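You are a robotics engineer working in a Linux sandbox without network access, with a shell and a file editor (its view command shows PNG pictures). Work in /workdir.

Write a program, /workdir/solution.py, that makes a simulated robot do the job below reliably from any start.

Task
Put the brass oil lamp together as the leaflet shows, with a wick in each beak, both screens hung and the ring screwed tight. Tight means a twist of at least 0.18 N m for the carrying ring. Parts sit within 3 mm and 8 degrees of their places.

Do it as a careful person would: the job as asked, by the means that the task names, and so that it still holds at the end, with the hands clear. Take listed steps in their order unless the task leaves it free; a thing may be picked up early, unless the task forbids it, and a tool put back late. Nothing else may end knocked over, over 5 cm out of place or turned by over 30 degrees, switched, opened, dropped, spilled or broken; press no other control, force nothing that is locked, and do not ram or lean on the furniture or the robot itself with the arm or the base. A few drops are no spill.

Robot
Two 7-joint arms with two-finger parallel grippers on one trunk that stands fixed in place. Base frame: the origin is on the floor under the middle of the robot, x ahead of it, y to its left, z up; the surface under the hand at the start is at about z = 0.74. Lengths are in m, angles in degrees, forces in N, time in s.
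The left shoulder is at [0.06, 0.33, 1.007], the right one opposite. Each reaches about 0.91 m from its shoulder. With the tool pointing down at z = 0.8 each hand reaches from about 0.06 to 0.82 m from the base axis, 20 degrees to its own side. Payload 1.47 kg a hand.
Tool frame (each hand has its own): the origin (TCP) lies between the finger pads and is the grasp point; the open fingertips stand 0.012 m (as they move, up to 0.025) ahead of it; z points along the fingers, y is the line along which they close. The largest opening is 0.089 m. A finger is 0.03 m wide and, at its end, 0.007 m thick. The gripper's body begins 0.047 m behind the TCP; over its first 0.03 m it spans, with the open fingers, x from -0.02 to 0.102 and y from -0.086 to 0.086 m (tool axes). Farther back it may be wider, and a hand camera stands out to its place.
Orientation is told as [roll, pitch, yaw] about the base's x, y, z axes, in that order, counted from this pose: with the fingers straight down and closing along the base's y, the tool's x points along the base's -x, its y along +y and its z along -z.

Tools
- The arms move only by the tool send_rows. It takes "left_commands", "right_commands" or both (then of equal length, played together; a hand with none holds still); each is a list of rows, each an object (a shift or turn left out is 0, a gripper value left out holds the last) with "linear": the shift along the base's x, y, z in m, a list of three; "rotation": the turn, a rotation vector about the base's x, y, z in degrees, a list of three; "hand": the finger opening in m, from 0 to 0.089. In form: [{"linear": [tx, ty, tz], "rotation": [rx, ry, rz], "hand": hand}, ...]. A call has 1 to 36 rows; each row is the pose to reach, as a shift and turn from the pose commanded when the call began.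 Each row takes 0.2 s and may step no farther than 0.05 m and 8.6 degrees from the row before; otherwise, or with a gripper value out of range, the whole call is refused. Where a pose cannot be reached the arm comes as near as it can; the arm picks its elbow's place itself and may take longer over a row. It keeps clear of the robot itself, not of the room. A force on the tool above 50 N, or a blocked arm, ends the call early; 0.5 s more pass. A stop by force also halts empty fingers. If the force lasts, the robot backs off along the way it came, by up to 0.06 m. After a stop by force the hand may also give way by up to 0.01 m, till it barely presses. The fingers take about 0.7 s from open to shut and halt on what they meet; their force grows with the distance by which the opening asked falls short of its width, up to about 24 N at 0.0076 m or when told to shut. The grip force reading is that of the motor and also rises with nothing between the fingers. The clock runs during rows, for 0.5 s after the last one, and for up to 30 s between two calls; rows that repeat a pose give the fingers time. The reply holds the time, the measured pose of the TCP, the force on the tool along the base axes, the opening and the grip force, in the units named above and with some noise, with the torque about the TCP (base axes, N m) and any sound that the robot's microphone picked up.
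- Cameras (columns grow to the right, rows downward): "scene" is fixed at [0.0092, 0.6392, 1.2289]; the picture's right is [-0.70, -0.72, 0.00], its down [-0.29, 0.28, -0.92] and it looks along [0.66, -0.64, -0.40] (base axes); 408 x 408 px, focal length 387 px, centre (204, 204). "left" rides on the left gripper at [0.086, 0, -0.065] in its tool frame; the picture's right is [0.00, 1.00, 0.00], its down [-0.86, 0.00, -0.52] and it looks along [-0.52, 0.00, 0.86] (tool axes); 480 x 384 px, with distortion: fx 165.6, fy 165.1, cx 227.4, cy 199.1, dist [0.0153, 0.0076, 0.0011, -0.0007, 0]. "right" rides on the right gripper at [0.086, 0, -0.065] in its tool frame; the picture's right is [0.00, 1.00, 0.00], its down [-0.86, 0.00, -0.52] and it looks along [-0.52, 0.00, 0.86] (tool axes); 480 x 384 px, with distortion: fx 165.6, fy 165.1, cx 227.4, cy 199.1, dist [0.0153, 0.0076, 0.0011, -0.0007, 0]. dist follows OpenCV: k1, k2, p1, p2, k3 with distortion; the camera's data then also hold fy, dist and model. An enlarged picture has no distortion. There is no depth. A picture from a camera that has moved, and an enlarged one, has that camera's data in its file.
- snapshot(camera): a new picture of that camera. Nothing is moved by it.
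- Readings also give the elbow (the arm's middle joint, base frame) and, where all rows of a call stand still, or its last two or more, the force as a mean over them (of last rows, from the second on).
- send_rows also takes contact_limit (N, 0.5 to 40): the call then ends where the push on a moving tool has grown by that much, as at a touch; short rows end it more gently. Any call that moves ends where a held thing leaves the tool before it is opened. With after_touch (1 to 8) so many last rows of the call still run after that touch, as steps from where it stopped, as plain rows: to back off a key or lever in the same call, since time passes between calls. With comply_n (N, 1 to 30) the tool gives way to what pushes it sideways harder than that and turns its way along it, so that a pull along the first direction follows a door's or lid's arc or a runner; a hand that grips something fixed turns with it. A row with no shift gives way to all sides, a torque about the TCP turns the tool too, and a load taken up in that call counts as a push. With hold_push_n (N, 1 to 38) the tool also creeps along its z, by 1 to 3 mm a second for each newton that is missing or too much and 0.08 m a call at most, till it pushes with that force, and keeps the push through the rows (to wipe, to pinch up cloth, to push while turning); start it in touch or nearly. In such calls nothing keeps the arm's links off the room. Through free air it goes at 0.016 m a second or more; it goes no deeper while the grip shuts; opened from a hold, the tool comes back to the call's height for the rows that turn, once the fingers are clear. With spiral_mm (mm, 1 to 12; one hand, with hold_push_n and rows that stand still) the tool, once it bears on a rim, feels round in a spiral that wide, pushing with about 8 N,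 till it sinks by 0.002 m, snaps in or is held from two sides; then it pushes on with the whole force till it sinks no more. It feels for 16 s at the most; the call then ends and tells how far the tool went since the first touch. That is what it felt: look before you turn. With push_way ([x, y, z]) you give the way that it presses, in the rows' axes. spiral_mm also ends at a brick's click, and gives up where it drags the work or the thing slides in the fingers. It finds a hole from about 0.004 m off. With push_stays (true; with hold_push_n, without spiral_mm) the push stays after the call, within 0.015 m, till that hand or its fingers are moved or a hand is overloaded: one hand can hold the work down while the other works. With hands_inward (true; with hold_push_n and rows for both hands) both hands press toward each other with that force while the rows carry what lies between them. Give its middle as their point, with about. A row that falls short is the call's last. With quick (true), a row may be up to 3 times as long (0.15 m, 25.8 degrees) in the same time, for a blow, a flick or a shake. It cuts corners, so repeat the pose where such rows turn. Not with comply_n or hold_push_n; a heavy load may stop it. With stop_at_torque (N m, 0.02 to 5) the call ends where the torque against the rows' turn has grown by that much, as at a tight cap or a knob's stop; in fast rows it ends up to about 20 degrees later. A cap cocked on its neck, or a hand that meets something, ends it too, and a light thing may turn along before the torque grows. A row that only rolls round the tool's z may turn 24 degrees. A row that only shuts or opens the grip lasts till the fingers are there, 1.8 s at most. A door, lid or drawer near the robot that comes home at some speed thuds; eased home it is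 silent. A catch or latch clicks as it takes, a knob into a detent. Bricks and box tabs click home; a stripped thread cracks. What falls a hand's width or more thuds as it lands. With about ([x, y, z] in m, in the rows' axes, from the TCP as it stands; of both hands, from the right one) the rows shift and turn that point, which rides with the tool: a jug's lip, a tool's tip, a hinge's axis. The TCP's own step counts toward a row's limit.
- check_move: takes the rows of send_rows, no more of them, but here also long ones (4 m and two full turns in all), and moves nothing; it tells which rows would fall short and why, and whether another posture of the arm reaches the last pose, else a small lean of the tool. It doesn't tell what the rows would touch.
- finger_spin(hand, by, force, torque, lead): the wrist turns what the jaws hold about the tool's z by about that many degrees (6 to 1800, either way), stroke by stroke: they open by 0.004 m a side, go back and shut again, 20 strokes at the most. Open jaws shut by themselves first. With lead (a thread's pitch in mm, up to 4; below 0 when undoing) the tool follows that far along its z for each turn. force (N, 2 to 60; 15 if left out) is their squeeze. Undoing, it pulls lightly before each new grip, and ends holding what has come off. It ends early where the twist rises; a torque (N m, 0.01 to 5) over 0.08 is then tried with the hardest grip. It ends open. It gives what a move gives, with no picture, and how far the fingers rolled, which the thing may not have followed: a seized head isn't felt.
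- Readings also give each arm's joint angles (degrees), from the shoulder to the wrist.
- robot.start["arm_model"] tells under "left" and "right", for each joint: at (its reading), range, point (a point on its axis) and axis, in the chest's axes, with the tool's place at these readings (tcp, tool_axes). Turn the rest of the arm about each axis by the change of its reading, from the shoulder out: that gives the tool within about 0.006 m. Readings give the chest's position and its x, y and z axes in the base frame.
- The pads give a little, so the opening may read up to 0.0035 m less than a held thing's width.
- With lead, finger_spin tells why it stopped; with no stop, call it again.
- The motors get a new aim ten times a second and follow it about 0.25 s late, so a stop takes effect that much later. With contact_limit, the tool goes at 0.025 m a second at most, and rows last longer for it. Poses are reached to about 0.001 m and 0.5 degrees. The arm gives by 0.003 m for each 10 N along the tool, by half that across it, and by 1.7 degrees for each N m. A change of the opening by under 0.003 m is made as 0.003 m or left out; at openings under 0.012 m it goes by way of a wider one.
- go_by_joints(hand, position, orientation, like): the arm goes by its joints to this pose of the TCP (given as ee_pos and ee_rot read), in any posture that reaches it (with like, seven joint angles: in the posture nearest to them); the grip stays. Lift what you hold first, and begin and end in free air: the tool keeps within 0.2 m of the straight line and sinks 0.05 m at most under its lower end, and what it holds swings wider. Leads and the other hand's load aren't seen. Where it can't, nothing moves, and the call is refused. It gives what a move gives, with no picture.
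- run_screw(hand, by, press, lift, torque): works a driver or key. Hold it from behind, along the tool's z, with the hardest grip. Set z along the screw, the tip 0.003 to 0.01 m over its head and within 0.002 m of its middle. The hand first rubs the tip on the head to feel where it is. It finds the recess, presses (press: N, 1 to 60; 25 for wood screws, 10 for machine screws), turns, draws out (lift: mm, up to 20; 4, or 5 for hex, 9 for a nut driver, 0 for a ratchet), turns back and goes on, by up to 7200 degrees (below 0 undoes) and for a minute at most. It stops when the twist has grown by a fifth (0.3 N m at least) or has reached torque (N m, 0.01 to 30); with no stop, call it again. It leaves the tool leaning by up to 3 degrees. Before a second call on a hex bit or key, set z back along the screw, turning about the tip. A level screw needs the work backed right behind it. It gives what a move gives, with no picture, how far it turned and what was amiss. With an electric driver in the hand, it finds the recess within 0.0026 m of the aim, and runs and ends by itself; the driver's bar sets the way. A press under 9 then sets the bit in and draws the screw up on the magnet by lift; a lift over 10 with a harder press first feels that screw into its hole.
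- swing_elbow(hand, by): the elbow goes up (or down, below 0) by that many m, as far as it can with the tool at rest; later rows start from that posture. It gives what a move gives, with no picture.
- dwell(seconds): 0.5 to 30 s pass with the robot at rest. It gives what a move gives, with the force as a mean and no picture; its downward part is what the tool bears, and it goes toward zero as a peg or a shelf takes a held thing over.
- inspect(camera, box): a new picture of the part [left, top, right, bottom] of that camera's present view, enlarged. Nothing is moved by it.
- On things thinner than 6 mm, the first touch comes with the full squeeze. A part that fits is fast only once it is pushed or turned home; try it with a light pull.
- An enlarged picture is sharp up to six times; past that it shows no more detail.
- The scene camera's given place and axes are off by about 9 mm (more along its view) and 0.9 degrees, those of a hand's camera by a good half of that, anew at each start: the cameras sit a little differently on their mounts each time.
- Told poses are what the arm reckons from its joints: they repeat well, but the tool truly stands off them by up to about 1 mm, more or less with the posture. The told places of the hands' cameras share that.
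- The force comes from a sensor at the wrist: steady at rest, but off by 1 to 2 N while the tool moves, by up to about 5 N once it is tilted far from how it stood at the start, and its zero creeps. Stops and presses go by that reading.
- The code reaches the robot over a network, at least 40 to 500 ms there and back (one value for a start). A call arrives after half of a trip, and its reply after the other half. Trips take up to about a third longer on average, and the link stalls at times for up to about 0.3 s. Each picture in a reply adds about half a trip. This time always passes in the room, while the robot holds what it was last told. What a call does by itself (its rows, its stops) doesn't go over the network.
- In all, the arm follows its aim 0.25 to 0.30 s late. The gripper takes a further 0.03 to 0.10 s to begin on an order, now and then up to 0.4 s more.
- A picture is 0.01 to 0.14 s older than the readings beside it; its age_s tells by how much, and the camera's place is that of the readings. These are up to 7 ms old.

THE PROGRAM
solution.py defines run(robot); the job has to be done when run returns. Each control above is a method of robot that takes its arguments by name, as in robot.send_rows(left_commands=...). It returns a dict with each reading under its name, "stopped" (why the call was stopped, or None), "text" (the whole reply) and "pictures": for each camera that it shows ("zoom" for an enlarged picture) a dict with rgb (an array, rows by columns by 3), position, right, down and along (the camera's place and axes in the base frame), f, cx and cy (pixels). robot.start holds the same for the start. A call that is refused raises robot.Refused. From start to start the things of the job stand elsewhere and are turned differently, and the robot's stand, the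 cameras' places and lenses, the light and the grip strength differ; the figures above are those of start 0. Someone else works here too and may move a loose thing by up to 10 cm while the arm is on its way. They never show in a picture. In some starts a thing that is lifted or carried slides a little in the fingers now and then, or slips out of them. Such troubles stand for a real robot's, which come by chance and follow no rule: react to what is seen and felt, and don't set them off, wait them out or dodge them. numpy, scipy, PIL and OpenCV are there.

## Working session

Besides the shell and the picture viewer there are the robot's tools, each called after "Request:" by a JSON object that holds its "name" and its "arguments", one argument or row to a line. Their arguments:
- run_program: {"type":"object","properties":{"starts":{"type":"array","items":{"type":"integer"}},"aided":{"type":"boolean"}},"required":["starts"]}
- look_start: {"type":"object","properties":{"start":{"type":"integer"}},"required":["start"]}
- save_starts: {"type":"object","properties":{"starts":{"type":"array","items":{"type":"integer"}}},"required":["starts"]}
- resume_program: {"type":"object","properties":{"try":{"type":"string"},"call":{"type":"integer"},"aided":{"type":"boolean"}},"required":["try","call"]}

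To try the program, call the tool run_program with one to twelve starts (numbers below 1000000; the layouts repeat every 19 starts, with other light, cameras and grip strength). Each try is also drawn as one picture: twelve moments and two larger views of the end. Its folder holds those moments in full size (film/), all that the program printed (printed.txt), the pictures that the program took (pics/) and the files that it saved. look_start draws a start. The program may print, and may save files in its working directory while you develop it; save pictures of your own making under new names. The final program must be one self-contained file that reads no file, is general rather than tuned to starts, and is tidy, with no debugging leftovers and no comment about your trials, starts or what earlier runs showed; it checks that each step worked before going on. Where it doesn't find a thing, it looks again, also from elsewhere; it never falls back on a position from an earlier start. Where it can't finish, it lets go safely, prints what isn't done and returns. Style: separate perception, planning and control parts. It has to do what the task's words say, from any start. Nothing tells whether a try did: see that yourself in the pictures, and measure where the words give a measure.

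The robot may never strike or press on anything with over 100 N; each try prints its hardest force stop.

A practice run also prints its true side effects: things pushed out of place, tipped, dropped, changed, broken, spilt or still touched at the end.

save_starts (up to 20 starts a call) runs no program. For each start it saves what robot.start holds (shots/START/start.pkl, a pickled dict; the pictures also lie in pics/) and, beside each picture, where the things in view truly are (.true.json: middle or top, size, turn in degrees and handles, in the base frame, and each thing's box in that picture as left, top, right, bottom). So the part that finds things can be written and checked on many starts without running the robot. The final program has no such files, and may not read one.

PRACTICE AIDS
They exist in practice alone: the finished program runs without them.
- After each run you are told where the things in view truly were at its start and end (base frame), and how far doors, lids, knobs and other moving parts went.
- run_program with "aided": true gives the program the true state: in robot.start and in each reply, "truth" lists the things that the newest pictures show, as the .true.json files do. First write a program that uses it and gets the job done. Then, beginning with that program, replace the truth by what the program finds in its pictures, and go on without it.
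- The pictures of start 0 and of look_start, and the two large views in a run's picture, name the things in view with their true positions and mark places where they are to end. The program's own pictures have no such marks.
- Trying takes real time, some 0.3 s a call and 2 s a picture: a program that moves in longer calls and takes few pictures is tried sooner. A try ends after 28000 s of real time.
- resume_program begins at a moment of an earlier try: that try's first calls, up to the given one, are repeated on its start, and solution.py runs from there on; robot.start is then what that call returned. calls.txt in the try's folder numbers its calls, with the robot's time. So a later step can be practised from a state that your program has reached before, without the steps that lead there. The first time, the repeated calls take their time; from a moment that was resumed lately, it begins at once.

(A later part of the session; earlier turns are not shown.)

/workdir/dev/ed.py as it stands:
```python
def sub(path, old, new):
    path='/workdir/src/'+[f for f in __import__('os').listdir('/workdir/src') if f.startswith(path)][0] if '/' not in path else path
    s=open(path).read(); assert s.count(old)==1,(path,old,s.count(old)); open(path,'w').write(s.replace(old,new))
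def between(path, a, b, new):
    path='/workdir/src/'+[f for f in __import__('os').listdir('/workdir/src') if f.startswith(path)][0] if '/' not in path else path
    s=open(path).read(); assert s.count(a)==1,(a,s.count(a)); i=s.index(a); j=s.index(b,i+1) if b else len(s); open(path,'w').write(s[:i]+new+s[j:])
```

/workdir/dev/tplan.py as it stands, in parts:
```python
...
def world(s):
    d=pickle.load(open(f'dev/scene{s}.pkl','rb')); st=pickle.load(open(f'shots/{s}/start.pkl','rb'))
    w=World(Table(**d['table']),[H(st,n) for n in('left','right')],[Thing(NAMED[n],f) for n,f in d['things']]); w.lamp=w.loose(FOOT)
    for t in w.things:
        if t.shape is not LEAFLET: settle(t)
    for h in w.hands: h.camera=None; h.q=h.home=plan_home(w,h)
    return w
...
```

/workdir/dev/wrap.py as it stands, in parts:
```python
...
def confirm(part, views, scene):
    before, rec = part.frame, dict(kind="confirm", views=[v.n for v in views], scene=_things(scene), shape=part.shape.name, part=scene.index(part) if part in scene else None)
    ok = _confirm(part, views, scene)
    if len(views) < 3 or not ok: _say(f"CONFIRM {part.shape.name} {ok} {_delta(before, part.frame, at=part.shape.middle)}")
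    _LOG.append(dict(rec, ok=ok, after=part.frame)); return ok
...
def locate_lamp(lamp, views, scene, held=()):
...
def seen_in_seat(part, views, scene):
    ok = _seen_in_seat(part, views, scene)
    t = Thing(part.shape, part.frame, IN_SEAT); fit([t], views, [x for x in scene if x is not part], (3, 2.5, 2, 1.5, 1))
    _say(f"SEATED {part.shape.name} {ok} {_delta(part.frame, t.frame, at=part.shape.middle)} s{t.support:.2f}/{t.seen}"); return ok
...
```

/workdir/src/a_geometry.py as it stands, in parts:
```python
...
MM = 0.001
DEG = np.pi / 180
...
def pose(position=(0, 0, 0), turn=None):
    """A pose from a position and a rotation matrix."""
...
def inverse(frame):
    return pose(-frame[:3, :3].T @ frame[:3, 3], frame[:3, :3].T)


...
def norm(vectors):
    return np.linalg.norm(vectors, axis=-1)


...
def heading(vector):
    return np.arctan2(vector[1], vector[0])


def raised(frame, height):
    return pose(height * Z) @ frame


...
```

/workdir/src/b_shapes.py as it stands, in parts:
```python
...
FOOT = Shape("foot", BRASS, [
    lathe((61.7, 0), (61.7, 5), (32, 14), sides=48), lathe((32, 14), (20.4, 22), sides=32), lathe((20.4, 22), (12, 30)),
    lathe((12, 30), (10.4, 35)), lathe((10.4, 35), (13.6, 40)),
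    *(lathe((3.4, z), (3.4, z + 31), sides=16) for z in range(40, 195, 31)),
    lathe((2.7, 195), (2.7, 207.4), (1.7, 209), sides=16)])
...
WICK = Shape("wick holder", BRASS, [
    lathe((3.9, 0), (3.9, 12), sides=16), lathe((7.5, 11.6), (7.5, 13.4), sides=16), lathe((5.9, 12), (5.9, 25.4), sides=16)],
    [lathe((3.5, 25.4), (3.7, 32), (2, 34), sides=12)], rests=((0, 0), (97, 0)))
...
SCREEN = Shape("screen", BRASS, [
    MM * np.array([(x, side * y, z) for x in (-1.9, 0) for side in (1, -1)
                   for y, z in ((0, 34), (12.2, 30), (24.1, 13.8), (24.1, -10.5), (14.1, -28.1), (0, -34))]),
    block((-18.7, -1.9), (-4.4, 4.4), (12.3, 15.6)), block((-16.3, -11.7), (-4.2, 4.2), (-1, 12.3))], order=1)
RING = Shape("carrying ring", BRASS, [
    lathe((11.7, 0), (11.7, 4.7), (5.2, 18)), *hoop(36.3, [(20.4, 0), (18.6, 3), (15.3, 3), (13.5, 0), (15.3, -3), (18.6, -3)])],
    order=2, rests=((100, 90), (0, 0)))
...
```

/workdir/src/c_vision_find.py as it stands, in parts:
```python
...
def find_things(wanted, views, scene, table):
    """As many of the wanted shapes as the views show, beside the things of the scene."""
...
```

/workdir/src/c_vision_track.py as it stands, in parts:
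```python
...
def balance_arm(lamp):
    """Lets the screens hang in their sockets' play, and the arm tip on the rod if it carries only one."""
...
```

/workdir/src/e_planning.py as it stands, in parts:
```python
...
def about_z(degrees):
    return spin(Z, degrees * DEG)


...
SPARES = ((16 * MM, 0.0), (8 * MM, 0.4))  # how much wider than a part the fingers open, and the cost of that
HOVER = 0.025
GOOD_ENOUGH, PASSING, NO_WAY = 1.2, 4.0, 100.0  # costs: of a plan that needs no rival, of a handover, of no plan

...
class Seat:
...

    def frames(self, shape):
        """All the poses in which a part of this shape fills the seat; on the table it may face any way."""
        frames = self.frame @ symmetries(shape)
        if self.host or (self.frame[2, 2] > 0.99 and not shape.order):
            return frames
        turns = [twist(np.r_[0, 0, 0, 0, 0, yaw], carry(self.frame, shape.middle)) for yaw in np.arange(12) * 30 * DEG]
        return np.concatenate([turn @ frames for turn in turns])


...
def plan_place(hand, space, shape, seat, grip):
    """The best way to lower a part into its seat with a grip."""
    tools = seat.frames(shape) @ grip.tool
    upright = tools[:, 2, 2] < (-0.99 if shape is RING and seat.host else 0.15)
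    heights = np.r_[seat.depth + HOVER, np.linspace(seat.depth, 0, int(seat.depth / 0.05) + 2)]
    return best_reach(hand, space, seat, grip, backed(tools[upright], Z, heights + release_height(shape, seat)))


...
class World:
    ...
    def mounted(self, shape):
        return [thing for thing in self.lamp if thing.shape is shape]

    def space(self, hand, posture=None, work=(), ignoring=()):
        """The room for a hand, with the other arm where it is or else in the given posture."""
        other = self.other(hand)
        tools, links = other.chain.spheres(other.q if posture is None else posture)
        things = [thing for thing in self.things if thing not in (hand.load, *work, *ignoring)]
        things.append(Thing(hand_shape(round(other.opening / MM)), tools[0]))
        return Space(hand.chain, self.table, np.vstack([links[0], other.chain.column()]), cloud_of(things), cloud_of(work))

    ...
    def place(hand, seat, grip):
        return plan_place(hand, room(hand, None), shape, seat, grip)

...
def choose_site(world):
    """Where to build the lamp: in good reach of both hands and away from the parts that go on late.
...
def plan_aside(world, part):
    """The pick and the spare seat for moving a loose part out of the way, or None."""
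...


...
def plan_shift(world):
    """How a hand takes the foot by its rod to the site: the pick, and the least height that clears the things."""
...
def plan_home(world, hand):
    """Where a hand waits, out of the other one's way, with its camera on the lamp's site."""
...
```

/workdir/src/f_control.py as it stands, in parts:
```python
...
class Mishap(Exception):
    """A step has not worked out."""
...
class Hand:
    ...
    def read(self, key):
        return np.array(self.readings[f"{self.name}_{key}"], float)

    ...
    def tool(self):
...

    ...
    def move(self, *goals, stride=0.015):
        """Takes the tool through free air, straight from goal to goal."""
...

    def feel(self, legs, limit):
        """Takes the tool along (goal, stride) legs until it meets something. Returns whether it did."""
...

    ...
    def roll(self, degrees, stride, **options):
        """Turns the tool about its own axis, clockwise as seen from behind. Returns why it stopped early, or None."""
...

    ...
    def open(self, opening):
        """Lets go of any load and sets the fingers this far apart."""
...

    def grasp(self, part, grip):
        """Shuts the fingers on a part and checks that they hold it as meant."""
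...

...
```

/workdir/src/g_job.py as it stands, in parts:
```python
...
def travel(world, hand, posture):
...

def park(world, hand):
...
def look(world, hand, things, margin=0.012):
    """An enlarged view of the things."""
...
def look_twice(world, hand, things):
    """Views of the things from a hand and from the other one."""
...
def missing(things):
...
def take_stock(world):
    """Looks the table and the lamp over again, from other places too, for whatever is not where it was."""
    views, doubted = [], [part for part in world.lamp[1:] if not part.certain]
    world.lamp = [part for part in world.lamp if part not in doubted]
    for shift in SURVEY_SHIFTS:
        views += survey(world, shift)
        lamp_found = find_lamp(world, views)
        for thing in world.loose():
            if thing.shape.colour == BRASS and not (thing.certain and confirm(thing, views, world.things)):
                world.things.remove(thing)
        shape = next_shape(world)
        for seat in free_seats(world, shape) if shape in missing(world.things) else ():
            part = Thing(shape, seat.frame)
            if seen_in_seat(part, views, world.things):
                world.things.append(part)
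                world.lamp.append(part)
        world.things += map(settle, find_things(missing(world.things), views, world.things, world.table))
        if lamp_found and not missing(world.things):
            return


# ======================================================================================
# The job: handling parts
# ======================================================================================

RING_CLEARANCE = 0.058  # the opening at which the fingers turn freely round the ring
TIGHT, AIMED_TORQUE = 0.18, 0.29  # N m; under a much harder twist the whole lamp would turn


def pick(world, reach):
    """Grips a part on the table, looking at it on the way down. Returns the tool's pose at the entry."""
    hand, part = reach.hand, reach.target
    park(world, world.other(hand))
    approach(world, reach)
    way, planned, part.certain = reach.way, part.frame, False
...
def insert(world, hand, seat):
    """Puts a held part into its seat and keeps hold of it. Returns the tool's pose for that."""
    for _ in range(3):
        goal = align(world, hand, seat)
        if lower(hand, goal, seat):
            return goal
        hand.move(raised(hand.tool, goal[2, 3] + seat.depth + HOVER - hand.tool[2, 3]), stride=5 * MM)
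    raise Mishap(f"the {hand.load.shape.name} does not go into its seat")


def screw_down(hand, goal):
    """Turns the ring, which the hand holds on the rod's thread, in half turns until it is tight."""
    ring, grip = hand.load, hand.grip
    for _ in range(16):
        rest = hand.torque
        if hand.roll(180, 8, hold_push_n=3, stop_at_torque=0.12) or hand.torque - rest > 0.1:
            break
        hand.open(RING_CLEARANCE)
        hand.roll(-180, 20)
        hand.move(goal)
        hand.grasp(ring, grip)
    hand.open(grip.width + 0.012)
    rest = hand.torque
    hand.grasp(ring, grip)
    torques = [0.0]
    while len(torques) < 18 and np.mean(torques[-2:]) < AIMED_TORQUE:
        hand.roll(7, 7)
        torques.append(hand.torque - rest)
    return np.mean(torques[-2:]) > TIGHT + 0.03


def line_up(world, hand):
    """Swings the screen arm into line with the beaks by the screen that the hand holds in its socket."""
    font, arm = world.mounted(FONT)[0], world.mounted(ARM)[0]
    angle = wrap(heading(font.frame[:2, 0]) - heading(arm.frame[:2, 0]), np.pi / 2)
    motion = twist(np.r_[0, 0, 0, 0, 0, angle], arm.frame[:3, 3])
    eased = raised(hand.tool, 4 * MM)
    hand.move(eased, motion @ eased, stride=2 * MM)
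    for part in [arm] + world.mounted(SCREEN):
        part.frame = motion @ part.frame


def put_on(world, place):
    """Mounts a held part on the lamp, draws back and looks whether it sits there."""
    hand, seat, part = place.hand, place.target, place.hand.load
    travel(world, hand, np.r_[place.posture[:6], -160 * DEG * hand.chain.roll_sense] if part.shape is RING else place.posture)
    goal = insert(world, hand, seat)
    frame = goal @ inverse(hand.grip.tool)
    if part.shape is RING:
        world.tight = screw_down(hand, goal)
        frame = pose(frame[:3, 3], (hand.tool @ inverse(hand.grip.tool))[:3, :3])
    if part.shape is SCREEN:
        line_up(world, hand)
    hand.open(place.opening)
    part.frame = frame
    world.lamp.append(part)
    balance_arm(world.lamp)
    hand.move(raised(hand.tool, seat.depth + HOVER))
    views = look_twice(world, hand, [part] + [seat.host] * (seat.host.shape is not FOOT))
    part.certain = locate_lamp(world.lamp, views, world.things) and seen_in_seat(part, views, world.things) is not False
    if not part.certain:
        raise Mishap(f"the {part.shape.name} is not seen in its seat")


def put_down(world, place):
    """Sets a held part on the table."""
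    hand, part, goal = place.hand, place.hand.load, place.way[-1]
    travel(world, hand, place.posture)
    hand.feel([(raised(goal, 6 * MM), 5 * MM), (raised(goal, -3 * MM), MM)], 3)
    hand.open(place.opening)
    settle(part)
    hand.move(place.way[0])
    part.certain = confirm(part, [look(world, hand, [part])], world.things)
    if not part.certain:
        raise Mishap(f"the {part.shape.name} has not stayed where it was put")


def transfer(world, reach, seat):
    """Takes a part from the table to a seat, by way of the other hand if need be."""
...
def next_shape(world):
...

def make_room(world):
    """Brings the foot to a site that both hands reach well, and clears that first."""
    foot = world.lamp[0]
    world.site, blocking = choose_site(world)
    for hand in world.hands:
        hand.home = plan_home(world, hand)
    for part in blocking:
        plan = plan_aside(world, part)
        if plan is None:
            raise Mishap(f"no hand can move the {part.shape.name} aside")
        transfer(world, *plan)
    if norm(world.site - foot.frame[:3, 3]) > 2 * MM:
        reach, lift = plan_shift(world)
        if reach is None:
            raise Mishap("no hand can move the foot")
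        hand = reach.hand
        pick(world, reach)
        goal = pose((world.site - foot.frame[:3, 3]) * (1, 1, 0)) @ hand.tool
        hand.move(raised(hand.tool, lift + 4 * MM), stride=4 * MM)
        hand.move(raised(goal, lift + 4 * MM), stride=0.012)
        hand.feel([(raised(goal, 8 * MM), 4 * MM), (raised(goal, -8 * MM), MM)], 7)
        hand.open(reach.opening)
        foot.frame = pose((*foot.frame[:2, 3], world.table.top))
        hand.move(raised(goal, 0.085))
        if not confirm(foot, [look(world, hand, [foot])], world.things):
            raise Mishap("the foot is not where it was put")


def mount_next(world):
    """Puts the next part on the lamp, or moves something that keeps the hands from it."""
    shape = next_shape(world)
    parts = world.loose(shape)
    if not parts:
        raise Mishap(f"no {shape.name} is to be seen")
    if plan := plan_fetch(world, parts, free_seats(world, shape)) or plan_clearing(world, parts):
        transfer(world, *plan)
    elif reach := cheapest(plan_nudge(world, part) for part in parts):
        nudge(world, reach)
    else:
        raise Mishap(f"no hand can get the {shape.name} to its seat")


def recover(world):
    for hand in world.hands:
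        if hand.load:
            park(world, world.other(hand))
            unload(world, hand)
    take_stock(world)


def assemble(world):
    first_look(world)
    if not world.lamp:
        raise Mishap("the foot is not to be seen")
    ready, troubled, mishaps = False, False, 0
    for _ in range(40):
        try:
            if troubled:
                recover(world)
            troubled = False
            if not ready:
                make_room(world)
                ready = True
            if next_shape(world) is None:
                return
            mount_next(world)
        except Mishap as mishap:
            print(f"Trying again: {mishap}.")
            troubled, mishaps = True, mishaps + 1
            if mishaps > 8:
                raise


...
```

```bash
cd /workdir && cat src/f_control.py src/c_vision_track.py && cat dev/ed.py build.sh
```

```text
# ======================================================================================
# Control: the hands
# ======================================================================================

MOST_ROWS = 36


class Mishap(Exception):
    """A step has not worked out."""


class Refusal(Mishap):
    """The robot has turned a call down, and nothing has moved."""


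class Hand:
    """An arm with its gripper and its camera. Both hands share one dict of the newest readings."""

    def __init__(self, robot, name, readings):
        self.robot, self.name, self.readings = robot, name, readings
        self.side = 1 if name == "left" else -1
        chest = pose(readings["chest position"], Rotation.from_matrix(np.transpose(readings["chest axes"])).as_matrix())
        self.chain = Chain(readings["arm_model"][name], chest)
        self.camera = Camera.of(readings["pictures"][name], self.tool)
        self.home = self.q
        self.load = self.grip = None

    def read(self, key):
        return np.array(self.readings[f"{self.name}_{key}"], float)

    @property
    def tool(self):
        return tool_pose(self.read("ee_pos"), self.read("ee_rot"))

    @property
    def q(self):
        return np.radians(self.read("joint angles"))

    @property
    def opening(self):
        return float(np.clip(self.read("finger_gap"), 0, FULL_OPENING))

    @property
    def torque(self):
        """The twist against a clockwise roll, in N m."""
        return -self.read("wrist_torque") @ self.tool[:3, 2]

    @property
    def boxes(self):
        """The gripper and its load as boxes in the tool's frame."""
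        load = [(inverse(self.grip.tool) @ self.load.shape.boxes[0], self.load.shape.boxes[1])] if self.load else []
        return merged([hand_boxes(self.opening)] + load)

    def call(self, control, **arguments):
        """Runs one of the robot's controls and keeps track of the load. Returns why it stopped early, or None."""
        try:
            self.readings.update(control(**arguments))
        except self.robot.Refused as refusal:
            raise Refusal(f"the {self.name} arm refused a move ({refusal})") from None
        if self.load:
            self.load.frame = self.tool @ inverse(self.grip.tool)
            if self.opening < 0.4 * self.grip.width:
                lost, self.load = self.load, None
                lost.frame = raised(lost.frame, TABLE_TOP - lost.cloud[:, 2].min())
                raise Mishap(f"the {lost.shape.name} slipped out of the fingers")
        return self.readings["stopped"]

    def send(self, rows, **options):
        return self.call(self.robot.send_rows, **{f"{self.name}_commands": rows}, **options)

    def follow(self, way, **options):
        """Takes the tool through poses, one a row. Returns why it stopped early, or None."""
        for first in range(0, len(way), MOST_ROWS):
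            start = self.tool
            rows = [{"linear": (frame - start)[:3, 3].tolist(), "rotation": np.degrees(turn_between(start, frame)).tolist()}
                    for frame in way[first:first + MOST_ROWS]]
            if stopped := self.send(rows, **options):
                return stopped
        return None

    def move(self, *goals, stride=0.015):
        """Takes the tool through free air, straight from goal to goal."""
        way = [frame for a, b in zip((self.tool, *goals), goals) for frame in straight_way(a, b, stride, 5 * DEG)]
        if self.follow(way) or norm((self.tool - goals[-1])[:3, 3]) > 0.012:
            raise Mishap(f"the {self.name} hand did not get where it was sent")

    def feel(self, legs, limit):
        """Takes the tool along (goal, stride) legs until it meets something. Returns whether it did."""
        starts = [self.tool] + [goal for goal, _ in legs]
        way = [frame for start, (goal, stride) in zip(starts, legs) for frame in straight_way(start, goal, stride, 2 * DEG)]
        return bool(self.follow(way, contact_limit=limit))

    def wriggle(self, width):
        """Presses the load down while feeling about for the way in. Returns whether it has found one."""
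        return bool(self.send([{}] * 2, hold_push_n=5, spiral_mm=width / MM, push_way=[0, 0, -1]))

    def roll(self, degrees, stride, **options):
        """Turns the tool about its own axis, clockwise as seen from behind. Returns why it stopped early, or None."""
        axis, count = self.tool[:3, 2], int(np.ceil(abs(degrees) / stride))
        return self.send([{"rotation": (axis * degrees * (i + 1) / count).tolist()} for i in range(count)], **options)

    def swing(self, posture, splits=4):
        """Goes straight through joint space, in legs short enough for the robot to accept them."""
        way = joint_way(self.q, posture)
        tools = self.chain.forward(way)[0]
        places = tools[:, :3, 3]
        stray = norm(places - np.linspace(places[0], places[-1], len(places))).max()
        if stray < 0.12 and places[:, 2].min() > places[[0, -1], 2].min() - 0.03:
            with suppress(Refusal):
                if self.call(self.robot.go_by_joints, hand=self.name, position=places[-1].tolist(),
                             orientation=tool_angles(tools[-1]).tolist(), like=np.degrees(posture).tolist()):
                    raise Mishap(f"the {self.name} arm was stopped on its way")
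                return
        if splits:
            self.swing((way[0] + posture) / 2, splits - 1)
            self.swing(posture, splits - 1)
        else:
            self.move(*tools[1:])

    def open(self, opening):
        """Lets go of any load and sets the fingers this far apart."""
        opening, self.load = min(float(opening), FULL_OPENING), None
        if abs(opening - self.opening) > 2 * MM:
            self.send([{"hand": opening}])

    def grasp(self, part, grip):
        """Shuts the fingers on a part and checks that they hold it as meant."""
        self.send([{"hand": 0.0}])
        if not max(grip.width - 5 * MM, 0.4 * grip.width) < self.opening < grip.width + 4 * MM:
            raise Mishap(f"the fingers did not get hold of the {part.shape.name}")
        self.load, tool = part, inverse(part.frame) @ self.tool
        self.grip = replace(grip, tool=tool @ pose(carry(inverse(tool), grip.contact) * Y))

    def picture(self, window):
        self.call(self.robot.inspect, camera=self.name, box=[int(edge) for edge in window])
        return self.readings["pictures"]["zoom"]


# ======================================================================================
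# Perception: keeping track of known things
# ======================================================================================

ON_TABLE = np.array([4 * MM, 4 * MM, 0.05 * MM, 0.03 * DEG, 0.03 * DEG, 8 * DEG])
ON_ROD = np.array([0.1 * MM, 0.1 * MM, 0.05 * MM, 0.03 * DEG, 0.03 * DEG, 8 * DEG])
IN_SEAT = np.array([0.7 * MM, 0.7 * MM, 1.5 * MM, 2 * DEG, 2 * DEG, 4 * DEG])
IN_HAND = np.array([1.5 * MM, 0.7 * MM, 1.5 * MM, 0.15 * DEG, 0.4 * DEG, 0.15 * DEG])
ARM_TIP, SCREEN_HANG = 3 * DEG, twist(np.r_[0, 0, 0, 0, 4.5 * DEG, 0], (-8.7 * MM, 0, 12.3 * MM))
SLID = np.array([2 * MM, 0.7 * MM, 2 * MM, DEG, 6 * DEG, DEG])


def settle(thing):
    """Sets a thing that all but touches the table onto it, and gives a lying round one its standard roll."""
    if not thing.shape.order and thing.frame[2, 2] < 0.99:
        thing.frame = thing.frame @ spin(Z, heading(thing.frame[2, :2]))
    sunk = TABLE_TOP - carry(thing.frame, thing.shape.vertices)[:, 2].min()
    if abs(sunk) < 3 * MM:
        thing.frame = raised(thing.frame, sunk)
    return thing


def visible_fill(thing, views, scene):
    """How much of a thing's inside has its colour, where no hand and nothing wooden hides it."""
    points, values = carry(thing.frame, thing.shape.core), []
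    for view in views:
        likeness, shown = sample(view, view.colours[thing.shape.colour][0], points)
        values += list(likeness[shown & ~view.hidden(points, [other for other in scene if other.shape.colour == WOOD])])
    return np.mean(values) if len(values) > 5 else 1.0


def confirm(part, views, scene):
    """Refines the place of a thing on the table. Returns False if the views show that it isn't there."""
    trial = Thing(part.shape, part.frame, ON_TABLE)
    others = [thing for thing in scene if thing is not part]
    fit([trial], views, others, (5, 3, 2, 1.5, 1))
    if visible_fill(trial, views, others) < 0.55 or (trial.seen > 20 and trial.support < 0.4):
        return False
    if trial.seen > 20:
        part.frame = trial.frame
    return True


def as_one(members):
    """Parts of the lamp as one thing that stands on the table and turns about the rod."""
    base = pose((*members[0].frame[:2, 3], TABLE_TOP))
    shape = joined("lamp", [(part.shape, inverse(base) @ part.frame) for part in members])
    shape.middle = shape.middle * Z
    return Thing(shape, base, ON_TABLE if shape.order else np.r_[ON_TABLE[:5], 0.01 * DEG])


def shift_members(members, body):
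    """Lets parts of the lamp follow the thing that was made of them and has been fitted."""
    base = pose((*members[0].frame[:2, 3], TABLE_TOP))
    motion = pose((*body.frame[:2, 3], TABLE_TOP)) @ spin(Z, heading(body.frame[:2, 0])) @ inverse(base)
    for part in members:
        part.frame = motion @ part.frame


def levelled(arm):
    """The screen arm's pose without its tip."""
    return pose(arm.middle) @ spin(Z, heading(arm.frame[:2, 0])) @ pose(-ARM.middle)


def balance_arm(lamp):
    """Lets the screens hang in their sockets' play, and the arm tip on the rod if it carries only one."""
    screens = [part for part in lamp if part.shape is SCREEN]
    for arm in (part for part in lamp if part.shape is ARM and screens):
        level = levelled(arm) @ spin(Z, np.pi * ((screens[0].middle - arm.middle) @ arm.frame[:3, 0] < 0))
        arm.frame = level @ twist(np.r_[0, 0, 0, 0, ARM_TIP * (len(screens) == 1), 0], ARM.middle)
        for screen, turn in zip(screens, symmetries(ARM)):
            screen.frame = arm.frame @ turn @ SCREEN_SOCKET @ SCREEN_HANG


def locate_lamp(lamp, views, scene, held=()):
    """Refines the poses of the lamp, of its font and arm, and of any held thing. Returns whether the lamp is there.

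    They are found in the reckoning of the arm that took the first view.
    """
    cameras = [view.loosen() for view in views[1:]]
    rigid = [part for part in lamp if part.shape not in (SCREEN, RING)]
    body = as_one(rigid)
    others = [thing for thing in scene if thing not in rigid]
    fit([body, *held], views, others + [body, *held], (6, 4, 3, 2, 1.5, 1, 1), cameras)
    if body.seen > 40 and body.support < 0.35:
        return False
    shift_members(lamp, body)
    for host, guest in ((FONT, WICK), (ARM, SCREEN)):
        if members := [part for part in lamp if part.shape in (host, guest)]:
            turning = [part for part in members if part in rigid]
            body = replace(as_one(turning), give=ON_ROD)
            fit([body], views, [thing for thing in scene if thing not in turning] + list(held), (3, 2, 1, 1))
            shift_members(members, body)
    return True


def locate_load(load, tool, views, scene):
    """A held part, ready to be fitted: where it is meant to be, or where it has slid to in the fingers."""
    others, closing = [thing for thing in scene if thing is not load], tool[:3, 1]
    best = held = Thing(load.shape, load.frame, IN_HAND, tool[:3, :3])
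    fit([held], views, others, (4, 3, 2, 1.5, 1))
    slides = itertools.product((2 * MM, 7 * MM, 12 * MM), (0, -12 * DEG, 12 * DEG)) if held.support < 0.8 else ()
    for drop, turn in slides:
        slide = twist(np.r_[drop * (closing * closing[2] - Z), turn * closing], tool[:3, 3])
        trial = Thing(load.shape, slide @ load.frame, SLID, tool[:3, :3])
        fit([trial], views, others, (4, 3, 2, 1.5, 1))
        trial.support -= 0.1 + 8 * norm(trial.middle - load.middle) + 0.2 * norm(turn_between(load.frame, trial.frame))
        if trial.seen > max(80, 0.6 * held.seen) and trial.support > max(best.support, 0.5):
            best = trial
    return replace(best, frame=load.frame if best is held else best.frame, give=IN_HAND)


def seen_in_seat(part, views, scene):
    """Whether a part is where it should sit on the lamp, or None if the views can't tell."""
    trial = Thing(part.shape, part.frame, IN_SEAT)
    fit([trial], views, [thing for thing in scene if thing is not part], (3, 2.5, 2, 1.5, 1))
    if trial.seen < 20:
        return None
    near = norm(trial.middle - part.middle) < 4 * MM and norm(np.cross(trial.frame[:3, 2], part.frame[:3, 2])) < 12 * DEG
    return bool(near and trial.support > 0.35)
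def sub(path, old, new):
    path='/workdir/src/'+[f for f in __import__('os').listdir('/workdir/src') if f.startswith(path)][0] if '/' not in path else path
    s=open(path).read(); assert s.count(old)==1,(path,old,s.count(old)); open(path,'w').write(s.replace(old,new))
def between(path, a, b, new):
    path='/workdir/src/'+[f for f in __import__('os').listdir('/workdir/src') if f.startswith(path)][0] if '/' not in path else path
    s=open(path).read(); assert s.count(a)==1,(a,s.count(a)); i=s.index(a); j=s.index(b,i+1) if b else len(s); open(path,'w').write(s[:i]+new+s[j:])
#!/bin/bash
# build.sh [dev [extra.py]]
cd /workdir
if [ "$1" = dev ]; then cat $(ls src/*.py | LC_ALL=C sort) $2 dev/wrap.py > solution.py; else cat $(ls src/*.py | LC_ALL=C sort) > solution.py; fi
python3 -m py_compile solution.py && wc -l solution.py; rm -rf __pycache__
```

```bash
cd /workdir && cp -r src /tmp/src_before_edits && python3 - <<'EOF'
exec(open('/workdir/dev/ed.py').read())
# 1. entry height
sub('e_', '''    def frames(self, shape):
        """All the poses''', '''    @property
    def entry(self):
        """How far over the seat a hand comes and goes: clear of it with the part, and clear of the part without."""
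        return max(self.depth + 0.025, 0.065)

    def frames(self, shape):
        """All the poses''')
sub('e_', 'HOVER = 0.025\n', '')
sub('e_', 'np.r_[seat.depth + HOVER, np.linspace', 'np.r_[seat.entry, np.linspace')
sub('g_', 'goal[2, 3] + seat.depth + HOVER - hand.tool[2, 3]', 'goal[2, 3] + seat.entry - hand.tool[2, 3]')
sub('g_', '0.18, 0.29', '0.18, 0.27')
# world.mount
sub('e_', '''    def space(self, hand, posture=None''', '''    def mount(self, part):
        """Counts a part to the lamp."""
        self.things += [part] * (part not in self.things)
        self.lamp.append(part)
        balance_arm(self.lamp)

    def space(self, hand, posture=None''')
between('g_', '            if seen_in_seat(part, views, world.things):\n', '# =====', '''            if seen_in_seat(part, views, world.things):
                world.mount(part)
        world.things += map(settle, find_things(missing(world.things), views, world.things, world.table))
        if lamp_found and not missing(world.things):
            return
    for part in doubted:
        if part.shape in missing(world.things) and seen_in_seat(part, views, world.things) is not False:
            world.mount(replace(part, certain=True))


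def check_lamp(world, views, parts):
    """Checks that the views show the lamp, and none of these parts out of its seat."""
    found = locate_lamp(world.lamp, views, world.things)
    for part in parts:
        part.certain = found and seen_in_seat(part, views, world.things) is not False
    for part in parts:
        if not part.certain:
            raise Mishap(f"the {part.shape.name} is not seen in its seat")


''')
between('g_', 'def screw_down(hand, goal):', 'def line_up', '''def tighten(hand):
    """Turns the snug ring on in small steps, from a fresh grip. Returns whether the twist has risen enough."""
    ring, grip = hand.load, hand.grip
    hand.open(grip.width + 0.012)
    rest = hand.torque
    hand.grasp(ring, grip)
    torques = [0.0]
    while len(torques) < 18 and np.mean(torques[-2:]) < AIMED_TORQUE:
        hand.roll(7, 7)
        torques.append(hand.torque - rest)
    return np.mean(torques[-2:]) > TIGHT + 0.03


def screw_down(hand, goal):
    """Turns the ring, which the hand holds on the rod's thread, in half turns. Returns whether it has got tight."""
    ring, grip = hand.load, hand.grip

    def turned():
        return (heading((inverse(goal) @ hand.tool)[:2, 0]) / DEG + 30) % 360 - 30

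    for _ in range(16):
        rest = hand.torque
        stopped = hand.roll(180 - turned(), 8, hold_push_n=3, stop_at_torque=0.12)
        if (stopped or hand.torque - rest > 0.1) and tighten(hand):
            return True
        if turned() > 170:
            hand.open(RING_CLEARANCE)
            hand.roll(-180, 20)
            hand.move(goal @ about_z(turned()))
            hand.grasp(ring, grip)
    return False


''')
between('g_', 'def put_on(world, place):', 'def put_down', '''def put_on(world, place):
    """Mounts a held part on the lamp, draws back and looks whether it sits there."""
    hand, seat, part = place.hand, place.target, place.hand.load
    travel(world, hand, np.r_[place.posture[:6], -160 * DEG * hand.chain.roll_sense] if part.shape is RING else place.posture)
    goal = insert(world, hand, seat)
    frame = goal @ inverse(hand.grip.tool)
    try:
        if part.shape is RING:
            world.tight = screw_down(hand, goal)
            frame = pose(frame[:3, 3], part.frame[:3, :3])
        if part.shape is SCREEN:
            line_up(world, hand)
    finally:
        hand.open(place.opening)
        part.frame, part.certain = frame, False
        world.mount(part)
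        hand.move(raised(hand.tool, seat.entry))
    check_lamp(world, look_twice(world, hand, [part] + [seat.host] * (seat.host.shape is not FOOT)), [part])


''')
between('g_', 'def make_room(world):', 'def mount_next', '''def shift_foot(world):
    """Carries the foot by its rod to the site, or back again if it meets something there."""
    foot = world.lamp[0]
    reach, lift = plan_shift(world)
    if reach is None:
        raise Mishap("no hand can move the foot")
    hand = reach.hand
    pick(world, reach)
    for goal in (pose((world.site - foot.frame[:3, 3]) * (1, 1, 0)) @ hand.tool, hand.tool):
        hand.move(raised(hand.tool, goal[2, 3] + lift + 4 * MM - hand.tool[2, 3]), stride=4 * MM)
        hand.move(raised(goal, lift + 4 * MM), stride=0.012)
        hand.feel([(raised(goal, 8 * MM), 4 * MM), (raised(goal, -8 * MM), MM)], 7)
        if hand.tool[2, 3] - goal[2, 3] < 4 * MM:
            break
    hand.open(reach.opening)
    foot.frame = pose((*foot.frame[:2, 3], world.table.top))
    hand.move(raised(goal, 0.085))
    if not confirm(foot, [look(world, hand, [foot])], world.things) or norm(world.site - foot.frame[:3, 3]) > 0.01:
        raise Mishap("the foot has not got to the site")


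def make_room(world):
    """Brings the foot to a site that both hands reach well, and clears that first."""
    world.site, blocking = choose_site(world)
    for hand in world.hands:
        hand.home = plan_home(world, hand)
    for part in blocking:
        plan = plan_aside(world, part)
        if plan is None:
            raise Mishap(f"no hand can move the {part.shape.name} aside")
        transfer(world, *plan)
    if norm(world.site - world.lamp[0].frame[:3, 3]) > 2 * MM:
        shift_foot(world)


''')
sub('g_', '''def recover(world):
''', '''def last_look(world):
    """Looks the whole lamp over for the parts that nothing holds in their seats."""
    for hand in world.hands:
        park(world, hand)
    check_lamp(world, look_twice(world, world.hands[0], world.lamp), world.mounted(WICK) + world.mounted(SCREEN))


def recover(world):
''')
sub('g_', '''            if next_shape(world) is None:
                return
''', '''            if next_shape(world) is None:
                return last_look(world)
''')
sub('c_vision_t', 'if trial.seen < 20:\n        return None', 'if trial.seen < 12:\n        return None')
EOF
cat src/b_shapes.py | sed -n 1,126p; cat dev/wrap.py
```

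```text
# ======================================================================================
# The things on the table, as unions of convex pieces (sizes in mm)
# ======================================================================================

BRASS, WOOD, PAPER, BOARD = "brass", "wood", "paper", "board"
CORNERS = np.array(list(itertools.product((-1, 1), repeat=3)))


def circle(radius, sides):
    angles = np.arange(sides) * 2 * np.pi / sides
    return radius * np.c_[np.cos(angles), np.sin(angles)]


def lathe(*profile, sides=24, at=(0, 0, 0)):
    """A convex turned piece, from the (radius, height) points of its profile."""
    return MM * (np.vstack([np.c_[circle(r, sides), np.full(sides, z)] for r, z in profile]) + at)


def block(xs, ys, zs):
    return MM * np.array(list(itertools.product(xs, ys, zs)), float)


def around(pieces, count):
    """The pieces, repeated evenly about the z axis."""
    return [carry(spin(Z, 2 * np.pi * i / count), piece) for i in range(count) for piece in pieces]


def hoop(height, section, sides=18):
    """An upright ring of straight pieces, from the (radius, y) points of its section."""
    ends = [[(r * c, y, height + r * s) for r, y in section] for c, s in circle(1, sides)]
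    return [MM * np.array(ends[i - 1] + ends[i]) for i in range(sides)]


class Shape:
    """Convex pieces of one colour, and pieces of other colours that only hide them or stand in the way.

    `order` is how often it repeats about its z axis (0 if it is round). `rests` are the ways in which it
    is usually found: its tilts and its turns about its own axis, in degrees.
    """

    def __init__(self, name, colour, pieces, others=(), order=0, rests=((0, 0),), grain=2.5 * MM):
        self.name, self.colour, self.order, self.rests, self.grain = name, colour, order, rests, grain
        self.pieces, self.others = list(pieces), list(others)
        self.vertices = np.vstack(self.pieces + self.others)
        self.ends = np.cumsum([0] + [len(piece) for piece in self.pieces + self.others])
        self.middle = (self.vertices.min(axis=0) + self.vertices.max(axis=0)) / 2
        self.radius = norm(self.vertices - self.middle).max()
        self.height = self.vertices[:, 2].max()

    @cached_property
    def core(self):
        """Points well inside the coloured pieces."""
        random, count = np.random.default_rng(0), max(60 // len(self.pieces), 2)
        return np.vstack([0.75 * (piece[random.integers(len(piece), size=count)] - piece.mean(axis=0)) + piece.mean(axis=0)
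                          for piece in self.pieces])

    @cached_property
    def cloud(self):
        """Small spheres (x, y, z, radius) spread over the surface."""
        points = []
        for piece in self.pieces + self.others:
            for a, b, c in piece[ConvexHull(piece, qhull_options="QJ").simplices]:
                count = int(max(norm(a - b), norm(b - c), norm(c - a)) / self.grain * 1.3) + 1
                i, j = np.triu_indices(count + 1)
                points.append(a + np.outer(i, b - c) / count + np.outer(j, c - a) / count)
        points = np.vstack(points)
        keep = np.unique(np.round(points / self.grain), axis=0, return_index=True)[1]
        return np.c_[points[keep], np.full(len(keep), self.grain / 4)]

    @cached_property
    def boxes(self):
        """The pieces' bounding boxes: their poses and half sizes."""
        spans = np.array([(piece.min(axis=0), piece.max(axis=0)) for piece in self.pieces])
        return np.array([pose(span.mean(axis=0)) for span in spans]), (spans[:, 1] - spans[:, 0]) / 2


def joined(name, members):
    """One shape from (shape, pose) pairs."""
    return Shape(name, BRASS, [carry(at, piece) for shape, at in members for piece in shape.pieces],
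                 [carry(at, piece) for shape, at in members for piece in shape.others], int(any(shape.order for shape, _ in members)))


FOOT = Shape("foot", BRASS, [
    lathe((61.7, 0), (61.7, 5), (32, 14), sides=48), lathe((32, 14), (20.4, 22), sides=32), lathe((20.4, 22), (12, 30)),
    lathe((12, 30), (10.4, 35)), lathe((10.4, 35), (13.6, 40)),
    *(lathe((3.4, z), (3.4, z + 31), sides=16) for z in range(40, 195, 31)),
    lathe((2.7, 195), (2.7, 207.4), (1.7, 209), sides=16)])
BALUSTER = Shape("baluster", BRASS, [
    lathe((12.6, 0), (10.4, 3)), lathe((10.4, 3), (15.2, 8), (16.7, 12), (14, 18), (8.4, 27)),
    lathe((8.4, 27), (9.1, 32)), lathe((9.1, 32), (12, 38))])
DISH = Shape("drip dish", BRASS, [
    *around([lathe((0, 0), (0, 4), (20, 0), (40, 3), (59.8, 9.2), sides=48)[np.arange(240) % 48 < 7]], 8),
    lathe((9, 4), (9, 18)), lathe((9, 18), (11, 20))])
BEAD = Shape("bead", BRASS, [lathe((9.9, 0), (12, 4), (13.2, 8), (13.2, 12), (12, 16), (9.9, 20))])
FONT = Shape("oil font", BRASS, [
    lathe((13.8, 0), (13.8, 6)), lathe((13, 4), (21.6, 10), (25.5, 16), (27, 22), (27, 30), sides=32),
    *around([np.vstack([block([22], (-7.2, 7.2), (10.5, 27)), block([44], (-4.4, 4.4), (16, 27))]),
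             lathe((7.8, 14), (7.8, 30), at=(50, 0, 0))], 4)], order=4)
WICK = Shape("wick holder", BRASS, [
    lathe((3.9, 0), (3.9, 12), sides=16), lathe((7.5, 11.6), (7.5, 13.4), sides=16), lathe((5.9, 12), (5.9, 25.4), sides=16)],
    [lathe((3.5, 25.4), (3.7, 32), (2, 34), sides=12)], rests=((0, 0), (97, 0)))
COVER = Shape("cover", BRASS, [
    lathe((27, 0), (27, 3), (21.3, 7), (14.8, 11), (8, 14), sides=32), lathe((8.9, 13), (8.9, 24)), lathe((8.9, 24), (10.6, 26))])
ARM = Shape("screen arm", BRASS, [
    lathe((10.4, 0), (10.4, 22)),
    *around([block((9, 70), (-2.8, 2.8), (3.4, 10.3)), block((68.7, 79.3), (-7.3, 7.3), (0, 14))], 2)], order=2)
PLATE = Shape("screen", BRASS, [MM * np.array([(x, 25.2 * y, 34 * z) for z, y in circle(1, 10) for x in (-1.9, 0)])],
              order=2, rests=[(tilt, turn) for tilt in (45, 67, 90) for turn in range(-75, 91, 25)])
SCREEN = Shape("screen", BRASS, [
    MM * np.array([(x, side * y, z) for x in (-1.9, 0) for side in (1, -1)
                   for y, z in ((0, 34), (12.2, 30), (24.1, 13.8), (24.1, -10.5), (14.1, -28.1), (0, -34))]),
    block((-18.7, -1.9), (-4.4, 4.4), (12.3, 15.6)), block((-16.3, -11.7), (-4.2, 4.2), (-1, 12.3))], order=1)
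RING = Shape("carrying ring", BRASS, [
    lathe((11.7, 0), (11.7, 4.7), (5.2, 18)), *hoop(36.3, [(20.4, 0), (18.6, 3), (15.3, 3), (13.5, 0), (15.3, -3), (18.6, -3)])],
    order=2, rests=((100, 90), (0, 0)))
STAND = Shape("wick stand", WOOD, [
    block((-95, 95), (-25, 25), (0, 9)), *(lathe((10.2, 6), (10.2, 26), sides=12, at=(x, 0, 0)) for x in (-66, -22, 22, 66))],
    order=2, grain=4 * MM)
REST = Shape("screen rest", WOOD, [
    block((-70, 70), (-35, 35), (0, 10)), *(block((x - 7, x + 7), (-9, 9), (6, 64)) for x in (-26, 46))], order=1, grain=3 * MM)
LEAFLET = Shape("leaflet", PAPER, [MM * np.array([(x, y, z) for y in (-212, 212) for x, z in ((0, 0), (135, 267), (195, 0))])],
                grain=10 * MM)
UNSEEN = Shape("room of things not yet seen", None, [block((0, 600), (-800, 700), (195, 215))], grain=20 * MM)
WICK_SOCKET, SCREEN_SOCKET = pose((50 * MM, 0, 18.4 * MM)), pose((88 * MM, 0, 1.7 * MM))
STOCK = {STAND: 1, REST: 1, FOOT: 1, DISH: 1, FONT: 1, COVER: 1, ARM: 1, SCREEN: 2, BALUSTER: 1, RING: 1, BEAD: 1, WICK: 4}


# ---------------- development logging (not part of the final program) ----------------
import pickle as _pickle, time as _time, traceback as _traceback
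np.set_printoptions(precision=1, suppress=True, linewidth=250)
_LOG, _TXT, _N, _TRUTH = [], open("log.txt", "w"), [0], {}
def _say(*a):
    print(*a, file=_TXT, flush=True)
_call = Hand.call
def _logged_call(self, control, **k):
    _N[0] += 1
    before = self.tool
    try:
        return _call(self, control, **k)
    finally:
        r, name = self.readings, "zoom" if "camera" in k else "joints" if "like" in k else "rows" if any("commands" in x for x in k) else "other"
        if name == "zoom": extra = k["box"]
        elif name == "joints": extra = f"dq {np.degrees(self.q) - k['like']}" if abs(np.degrees(self.q) - k["like"]).max() > 4 else ""
        else: extra = " ".join(f"{a}={len(b) if 'commands' in a else b}" for a, b in k.items()).replace(self.name + "_commands", "n")
        if name != "zoom":
            extra = f"{extra} P{self.tool[:3, 3] * 1000} F{self.read('ft_force')} T{self.read('wrist_torque') * 100} g{self.opening * 1000:.1f}"
        _say(f"  {_N[0]} t{r['time']:.0f} {self.name[0]} {name} {extra} {'STOP ' + str(r['stopped'])[:250] if r['stopped'] else ''}")
        t = r.get("text", "")
        for line in t.split("\n"):
            if ("sound" in line.lower() or "short" in line.lower() or "heard" in line.lower()) and name != "zoom": _say("     >>", line[:200])
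Hand.call = _logged_call
def _view(v): return dict(rgb=cv2.imencode(".png", v.rgb)[1], told=v.told, f=v.f, centre=v.centre, size=v.size, blinds=v.blinds, camera=dict(vars(v.camera)))
def _things(ts): return [(t.shape.name, t.frame.copy()) for t in ts]
_view_through = view_through
def view_through(world, hand, windows):
    v = _view_through(world, hand, windows); v.truth = hand.readings.get("truth"); v.n = _N[0]; _W[:] = [world]
    _VIEWS[_N[0]] = dict(_view(v), truth=v.truth, hand=hand.name, tool=hand.tool, things=_things(world.things), gap=hand.opening)
    return v
_W, _VIEWS, _KNOWN = [], {}, []
def _delta(a, b, axes=np.eye(3), at=(0, 0, 0)): return f"d{(carry(b, at) - carry(a, at)) @ axes * 1000} r{np.degrees(turn_between(a, b)) @ axes}"
_confirm = confirm
def confirm(part, views, scene):
    before, rec = part.frame, dict(kind="confirm", views=[v.n for v in views], scene=_things(scene), shape=part.shape.name, part=scene.index(part) if part in scene else None)
    ok = _confirm(part, views, scene)
    if len(views) < 3 or not ok: _say(f"CONFIRM {part.shape.name} {ok} {_delta(before, part.frame, at=part.shape.middle)}")
    _LOG.append(dict(rec, ok=ok, after=part.frame)); return ok
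_locate_load = locate_load
_LAST = {}
def locate_load(load, tool, views, scene):
    held = _locate_load(load, tool, views, scene)
    _LAST.update(load=load, frame=load.frame, tool=tool)
    if held.frame is not load.frame: _say(f"SLID {load.shape.name} {_delta(load.frame, held.frame, tool[:3, :3], load.shape.middle)} sup {held.support:.2f}/{held.seen}")
    return held
_locate_lamp = locate_lamp
def locate_lamp(lamp, views, scene, held=()):
    before = [t.frame for t in lamp]
    ok = _locate_lamp(lamp, views, scene, held)
    msg = [f"{h.shape.name.split()[-1]} {_delta(_LAST['frame'], h.frame, _LAST['tool'][:3, :3], h.shape.middle)} s{h.support:.2f}/{h.seen}" for h in held]
    msg += [f"| {t.shape.name.split()[-1]} " + (f"{(t.frame - b)[:2, 3] * 1000}" if t.shape is FOOT else f"{np.degrees(turn_between(b, t.frame))[2]:.1f}") for t, b in zip(lamp, before) if t.shape in (FOOT, FONT, ARM)]
    _say(f"LOCATE#{len(_LOG)}" if held else f"LAMP#{len(_LOG)}", *msg, "" if ok else "NO LAMP")
    sc = list(scene) + list(held)
    _LOG.append(dict(kind="locate", views=[v.n for v in views], after=_things(sc), lamp=[sc.index(t) for t in lamp], part=len(sc) - 1 if held else sc.index(lamp[-1]),
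                     held=held[0].frame if held else lamp[-1].frame, corr=[v.frame for v in views], before=before)); return ok
_seen_in_seat = seen_in_seat
def seen_in_seat(part, views, scene):
    ok = _seen_in_seat(part, views, scene)
    t = Thing(part.shape, part.frame, IN_SEAT); fit([t], views, [x for x in scene if x is not part], (3, 2.5, 2, 1.5, 1))
    _say(f"SEATED {part.shape.name} {ok} {_delta(part.frame, t.frame, at=part.shape.middle)} s{t.support:.2f}/{t.seen}"); return ok
def _announce(name):
    f = globals()[name]
    def g(*a, **k):
        t0 = _time.process_time()
        def tell(x):
            if isinstance(x, Reach): return f"<{x.hand.name} grip {[i for s in GRIPS for i, g in enumerate(GRIPS[s]) if g is x.grip]} cost {x.cost:.1f} at {x.way[-1][:3, 3] * 1000} z{x.way[-1][:3, 2]}>"
            return x.name if isinstance(x, (Shape, Hand)) else x.shape.name if isinstance(x, Thing) else ""
        _say(name.upper(), *filter(None, map(tell, a)), getattr(next_shape(a[0]), "name", "") if name == "mount_next" else "")
        try:
            result = f(*a, **k)
            if name in ("take_stock", "first_look"): _say("STOCK missing", [x.name for x in missing(a[0].things)], *[f"{t.shape.name.split()[-1]}{t.middle * 1000}t{np.degrees(np.arccos(np.clip(t.frame[2, 2], -1, 1))):.0f}" for t in a[0].loose() if name == "take_stock" and t.seen and t.shape.colour == BRASS and t not in _KNOWN]); _KNOWN[:] = a[0].things
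            return result
        except Mishap as e:
            _say("MISHAP in", name, e); raise
    globals()[name] = g
for _name in "first_look take_stock make_room mount_next pick pass_over put_on screw_down put_down unload plan_clearing nudge".split():
    if _name in globals(): _announce(_name)
_run = run
def run(robot):
    t0 = _time.process_time()
    try:
        _run(robot)
    except Exception:
        _say(_traceback.format_exc()); print(_traceback.format_exc()[-900:])
    finally:
        w = _W[0] if _W else None
        _say("END cpu", round(_time.process_time() - t0), "calls", _N[0])
        _pickle.dump(dict(log=_LOG, views=_VIEWS, things=w and _things(w.things), table=w and vars(w.table)), open("log.pkl", "wb"))
```

```bash
cd /workdir && grep -n "class Thing" -A22 src/c_vision.py && sed -i 's/plan_clearing nudge"/plan_clearing nudge last_look shift_foot"/' dev/wrap.py && ./build.sh dev
```

```text
13:class Thing:
14-    """A shape at a pose. `give` says how far a fit may take it: three shifts and three turns, along `axes`.
15-
16-    It is not `certain` while it is being handled; `rest` is then the pose in which it lay.
17-    """
18-    shape: Shape
19-    frame: np.ndarray
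20-    give: np.ndarray = field(default_factory=FREE.copy)
21-    axes: np.ndarray = field(default_factory=lambda: np.eye(3))
22-    support: float = 0.0
23-    seen: int = 0
24-    certain: bool = True
25-    rest: np.ndarray = None
26-
27-    @property
28-    def middle(self):
29-        return carry(self.frame, self.shape.middle)
30-
31-    @property
32-    def cloud(self):
33-        return np.c_[carry(self.frame, self.shape.cloud[:, :3]), self.shape.cloud[:, 3]]
34-
35-
2425 solution.py
```

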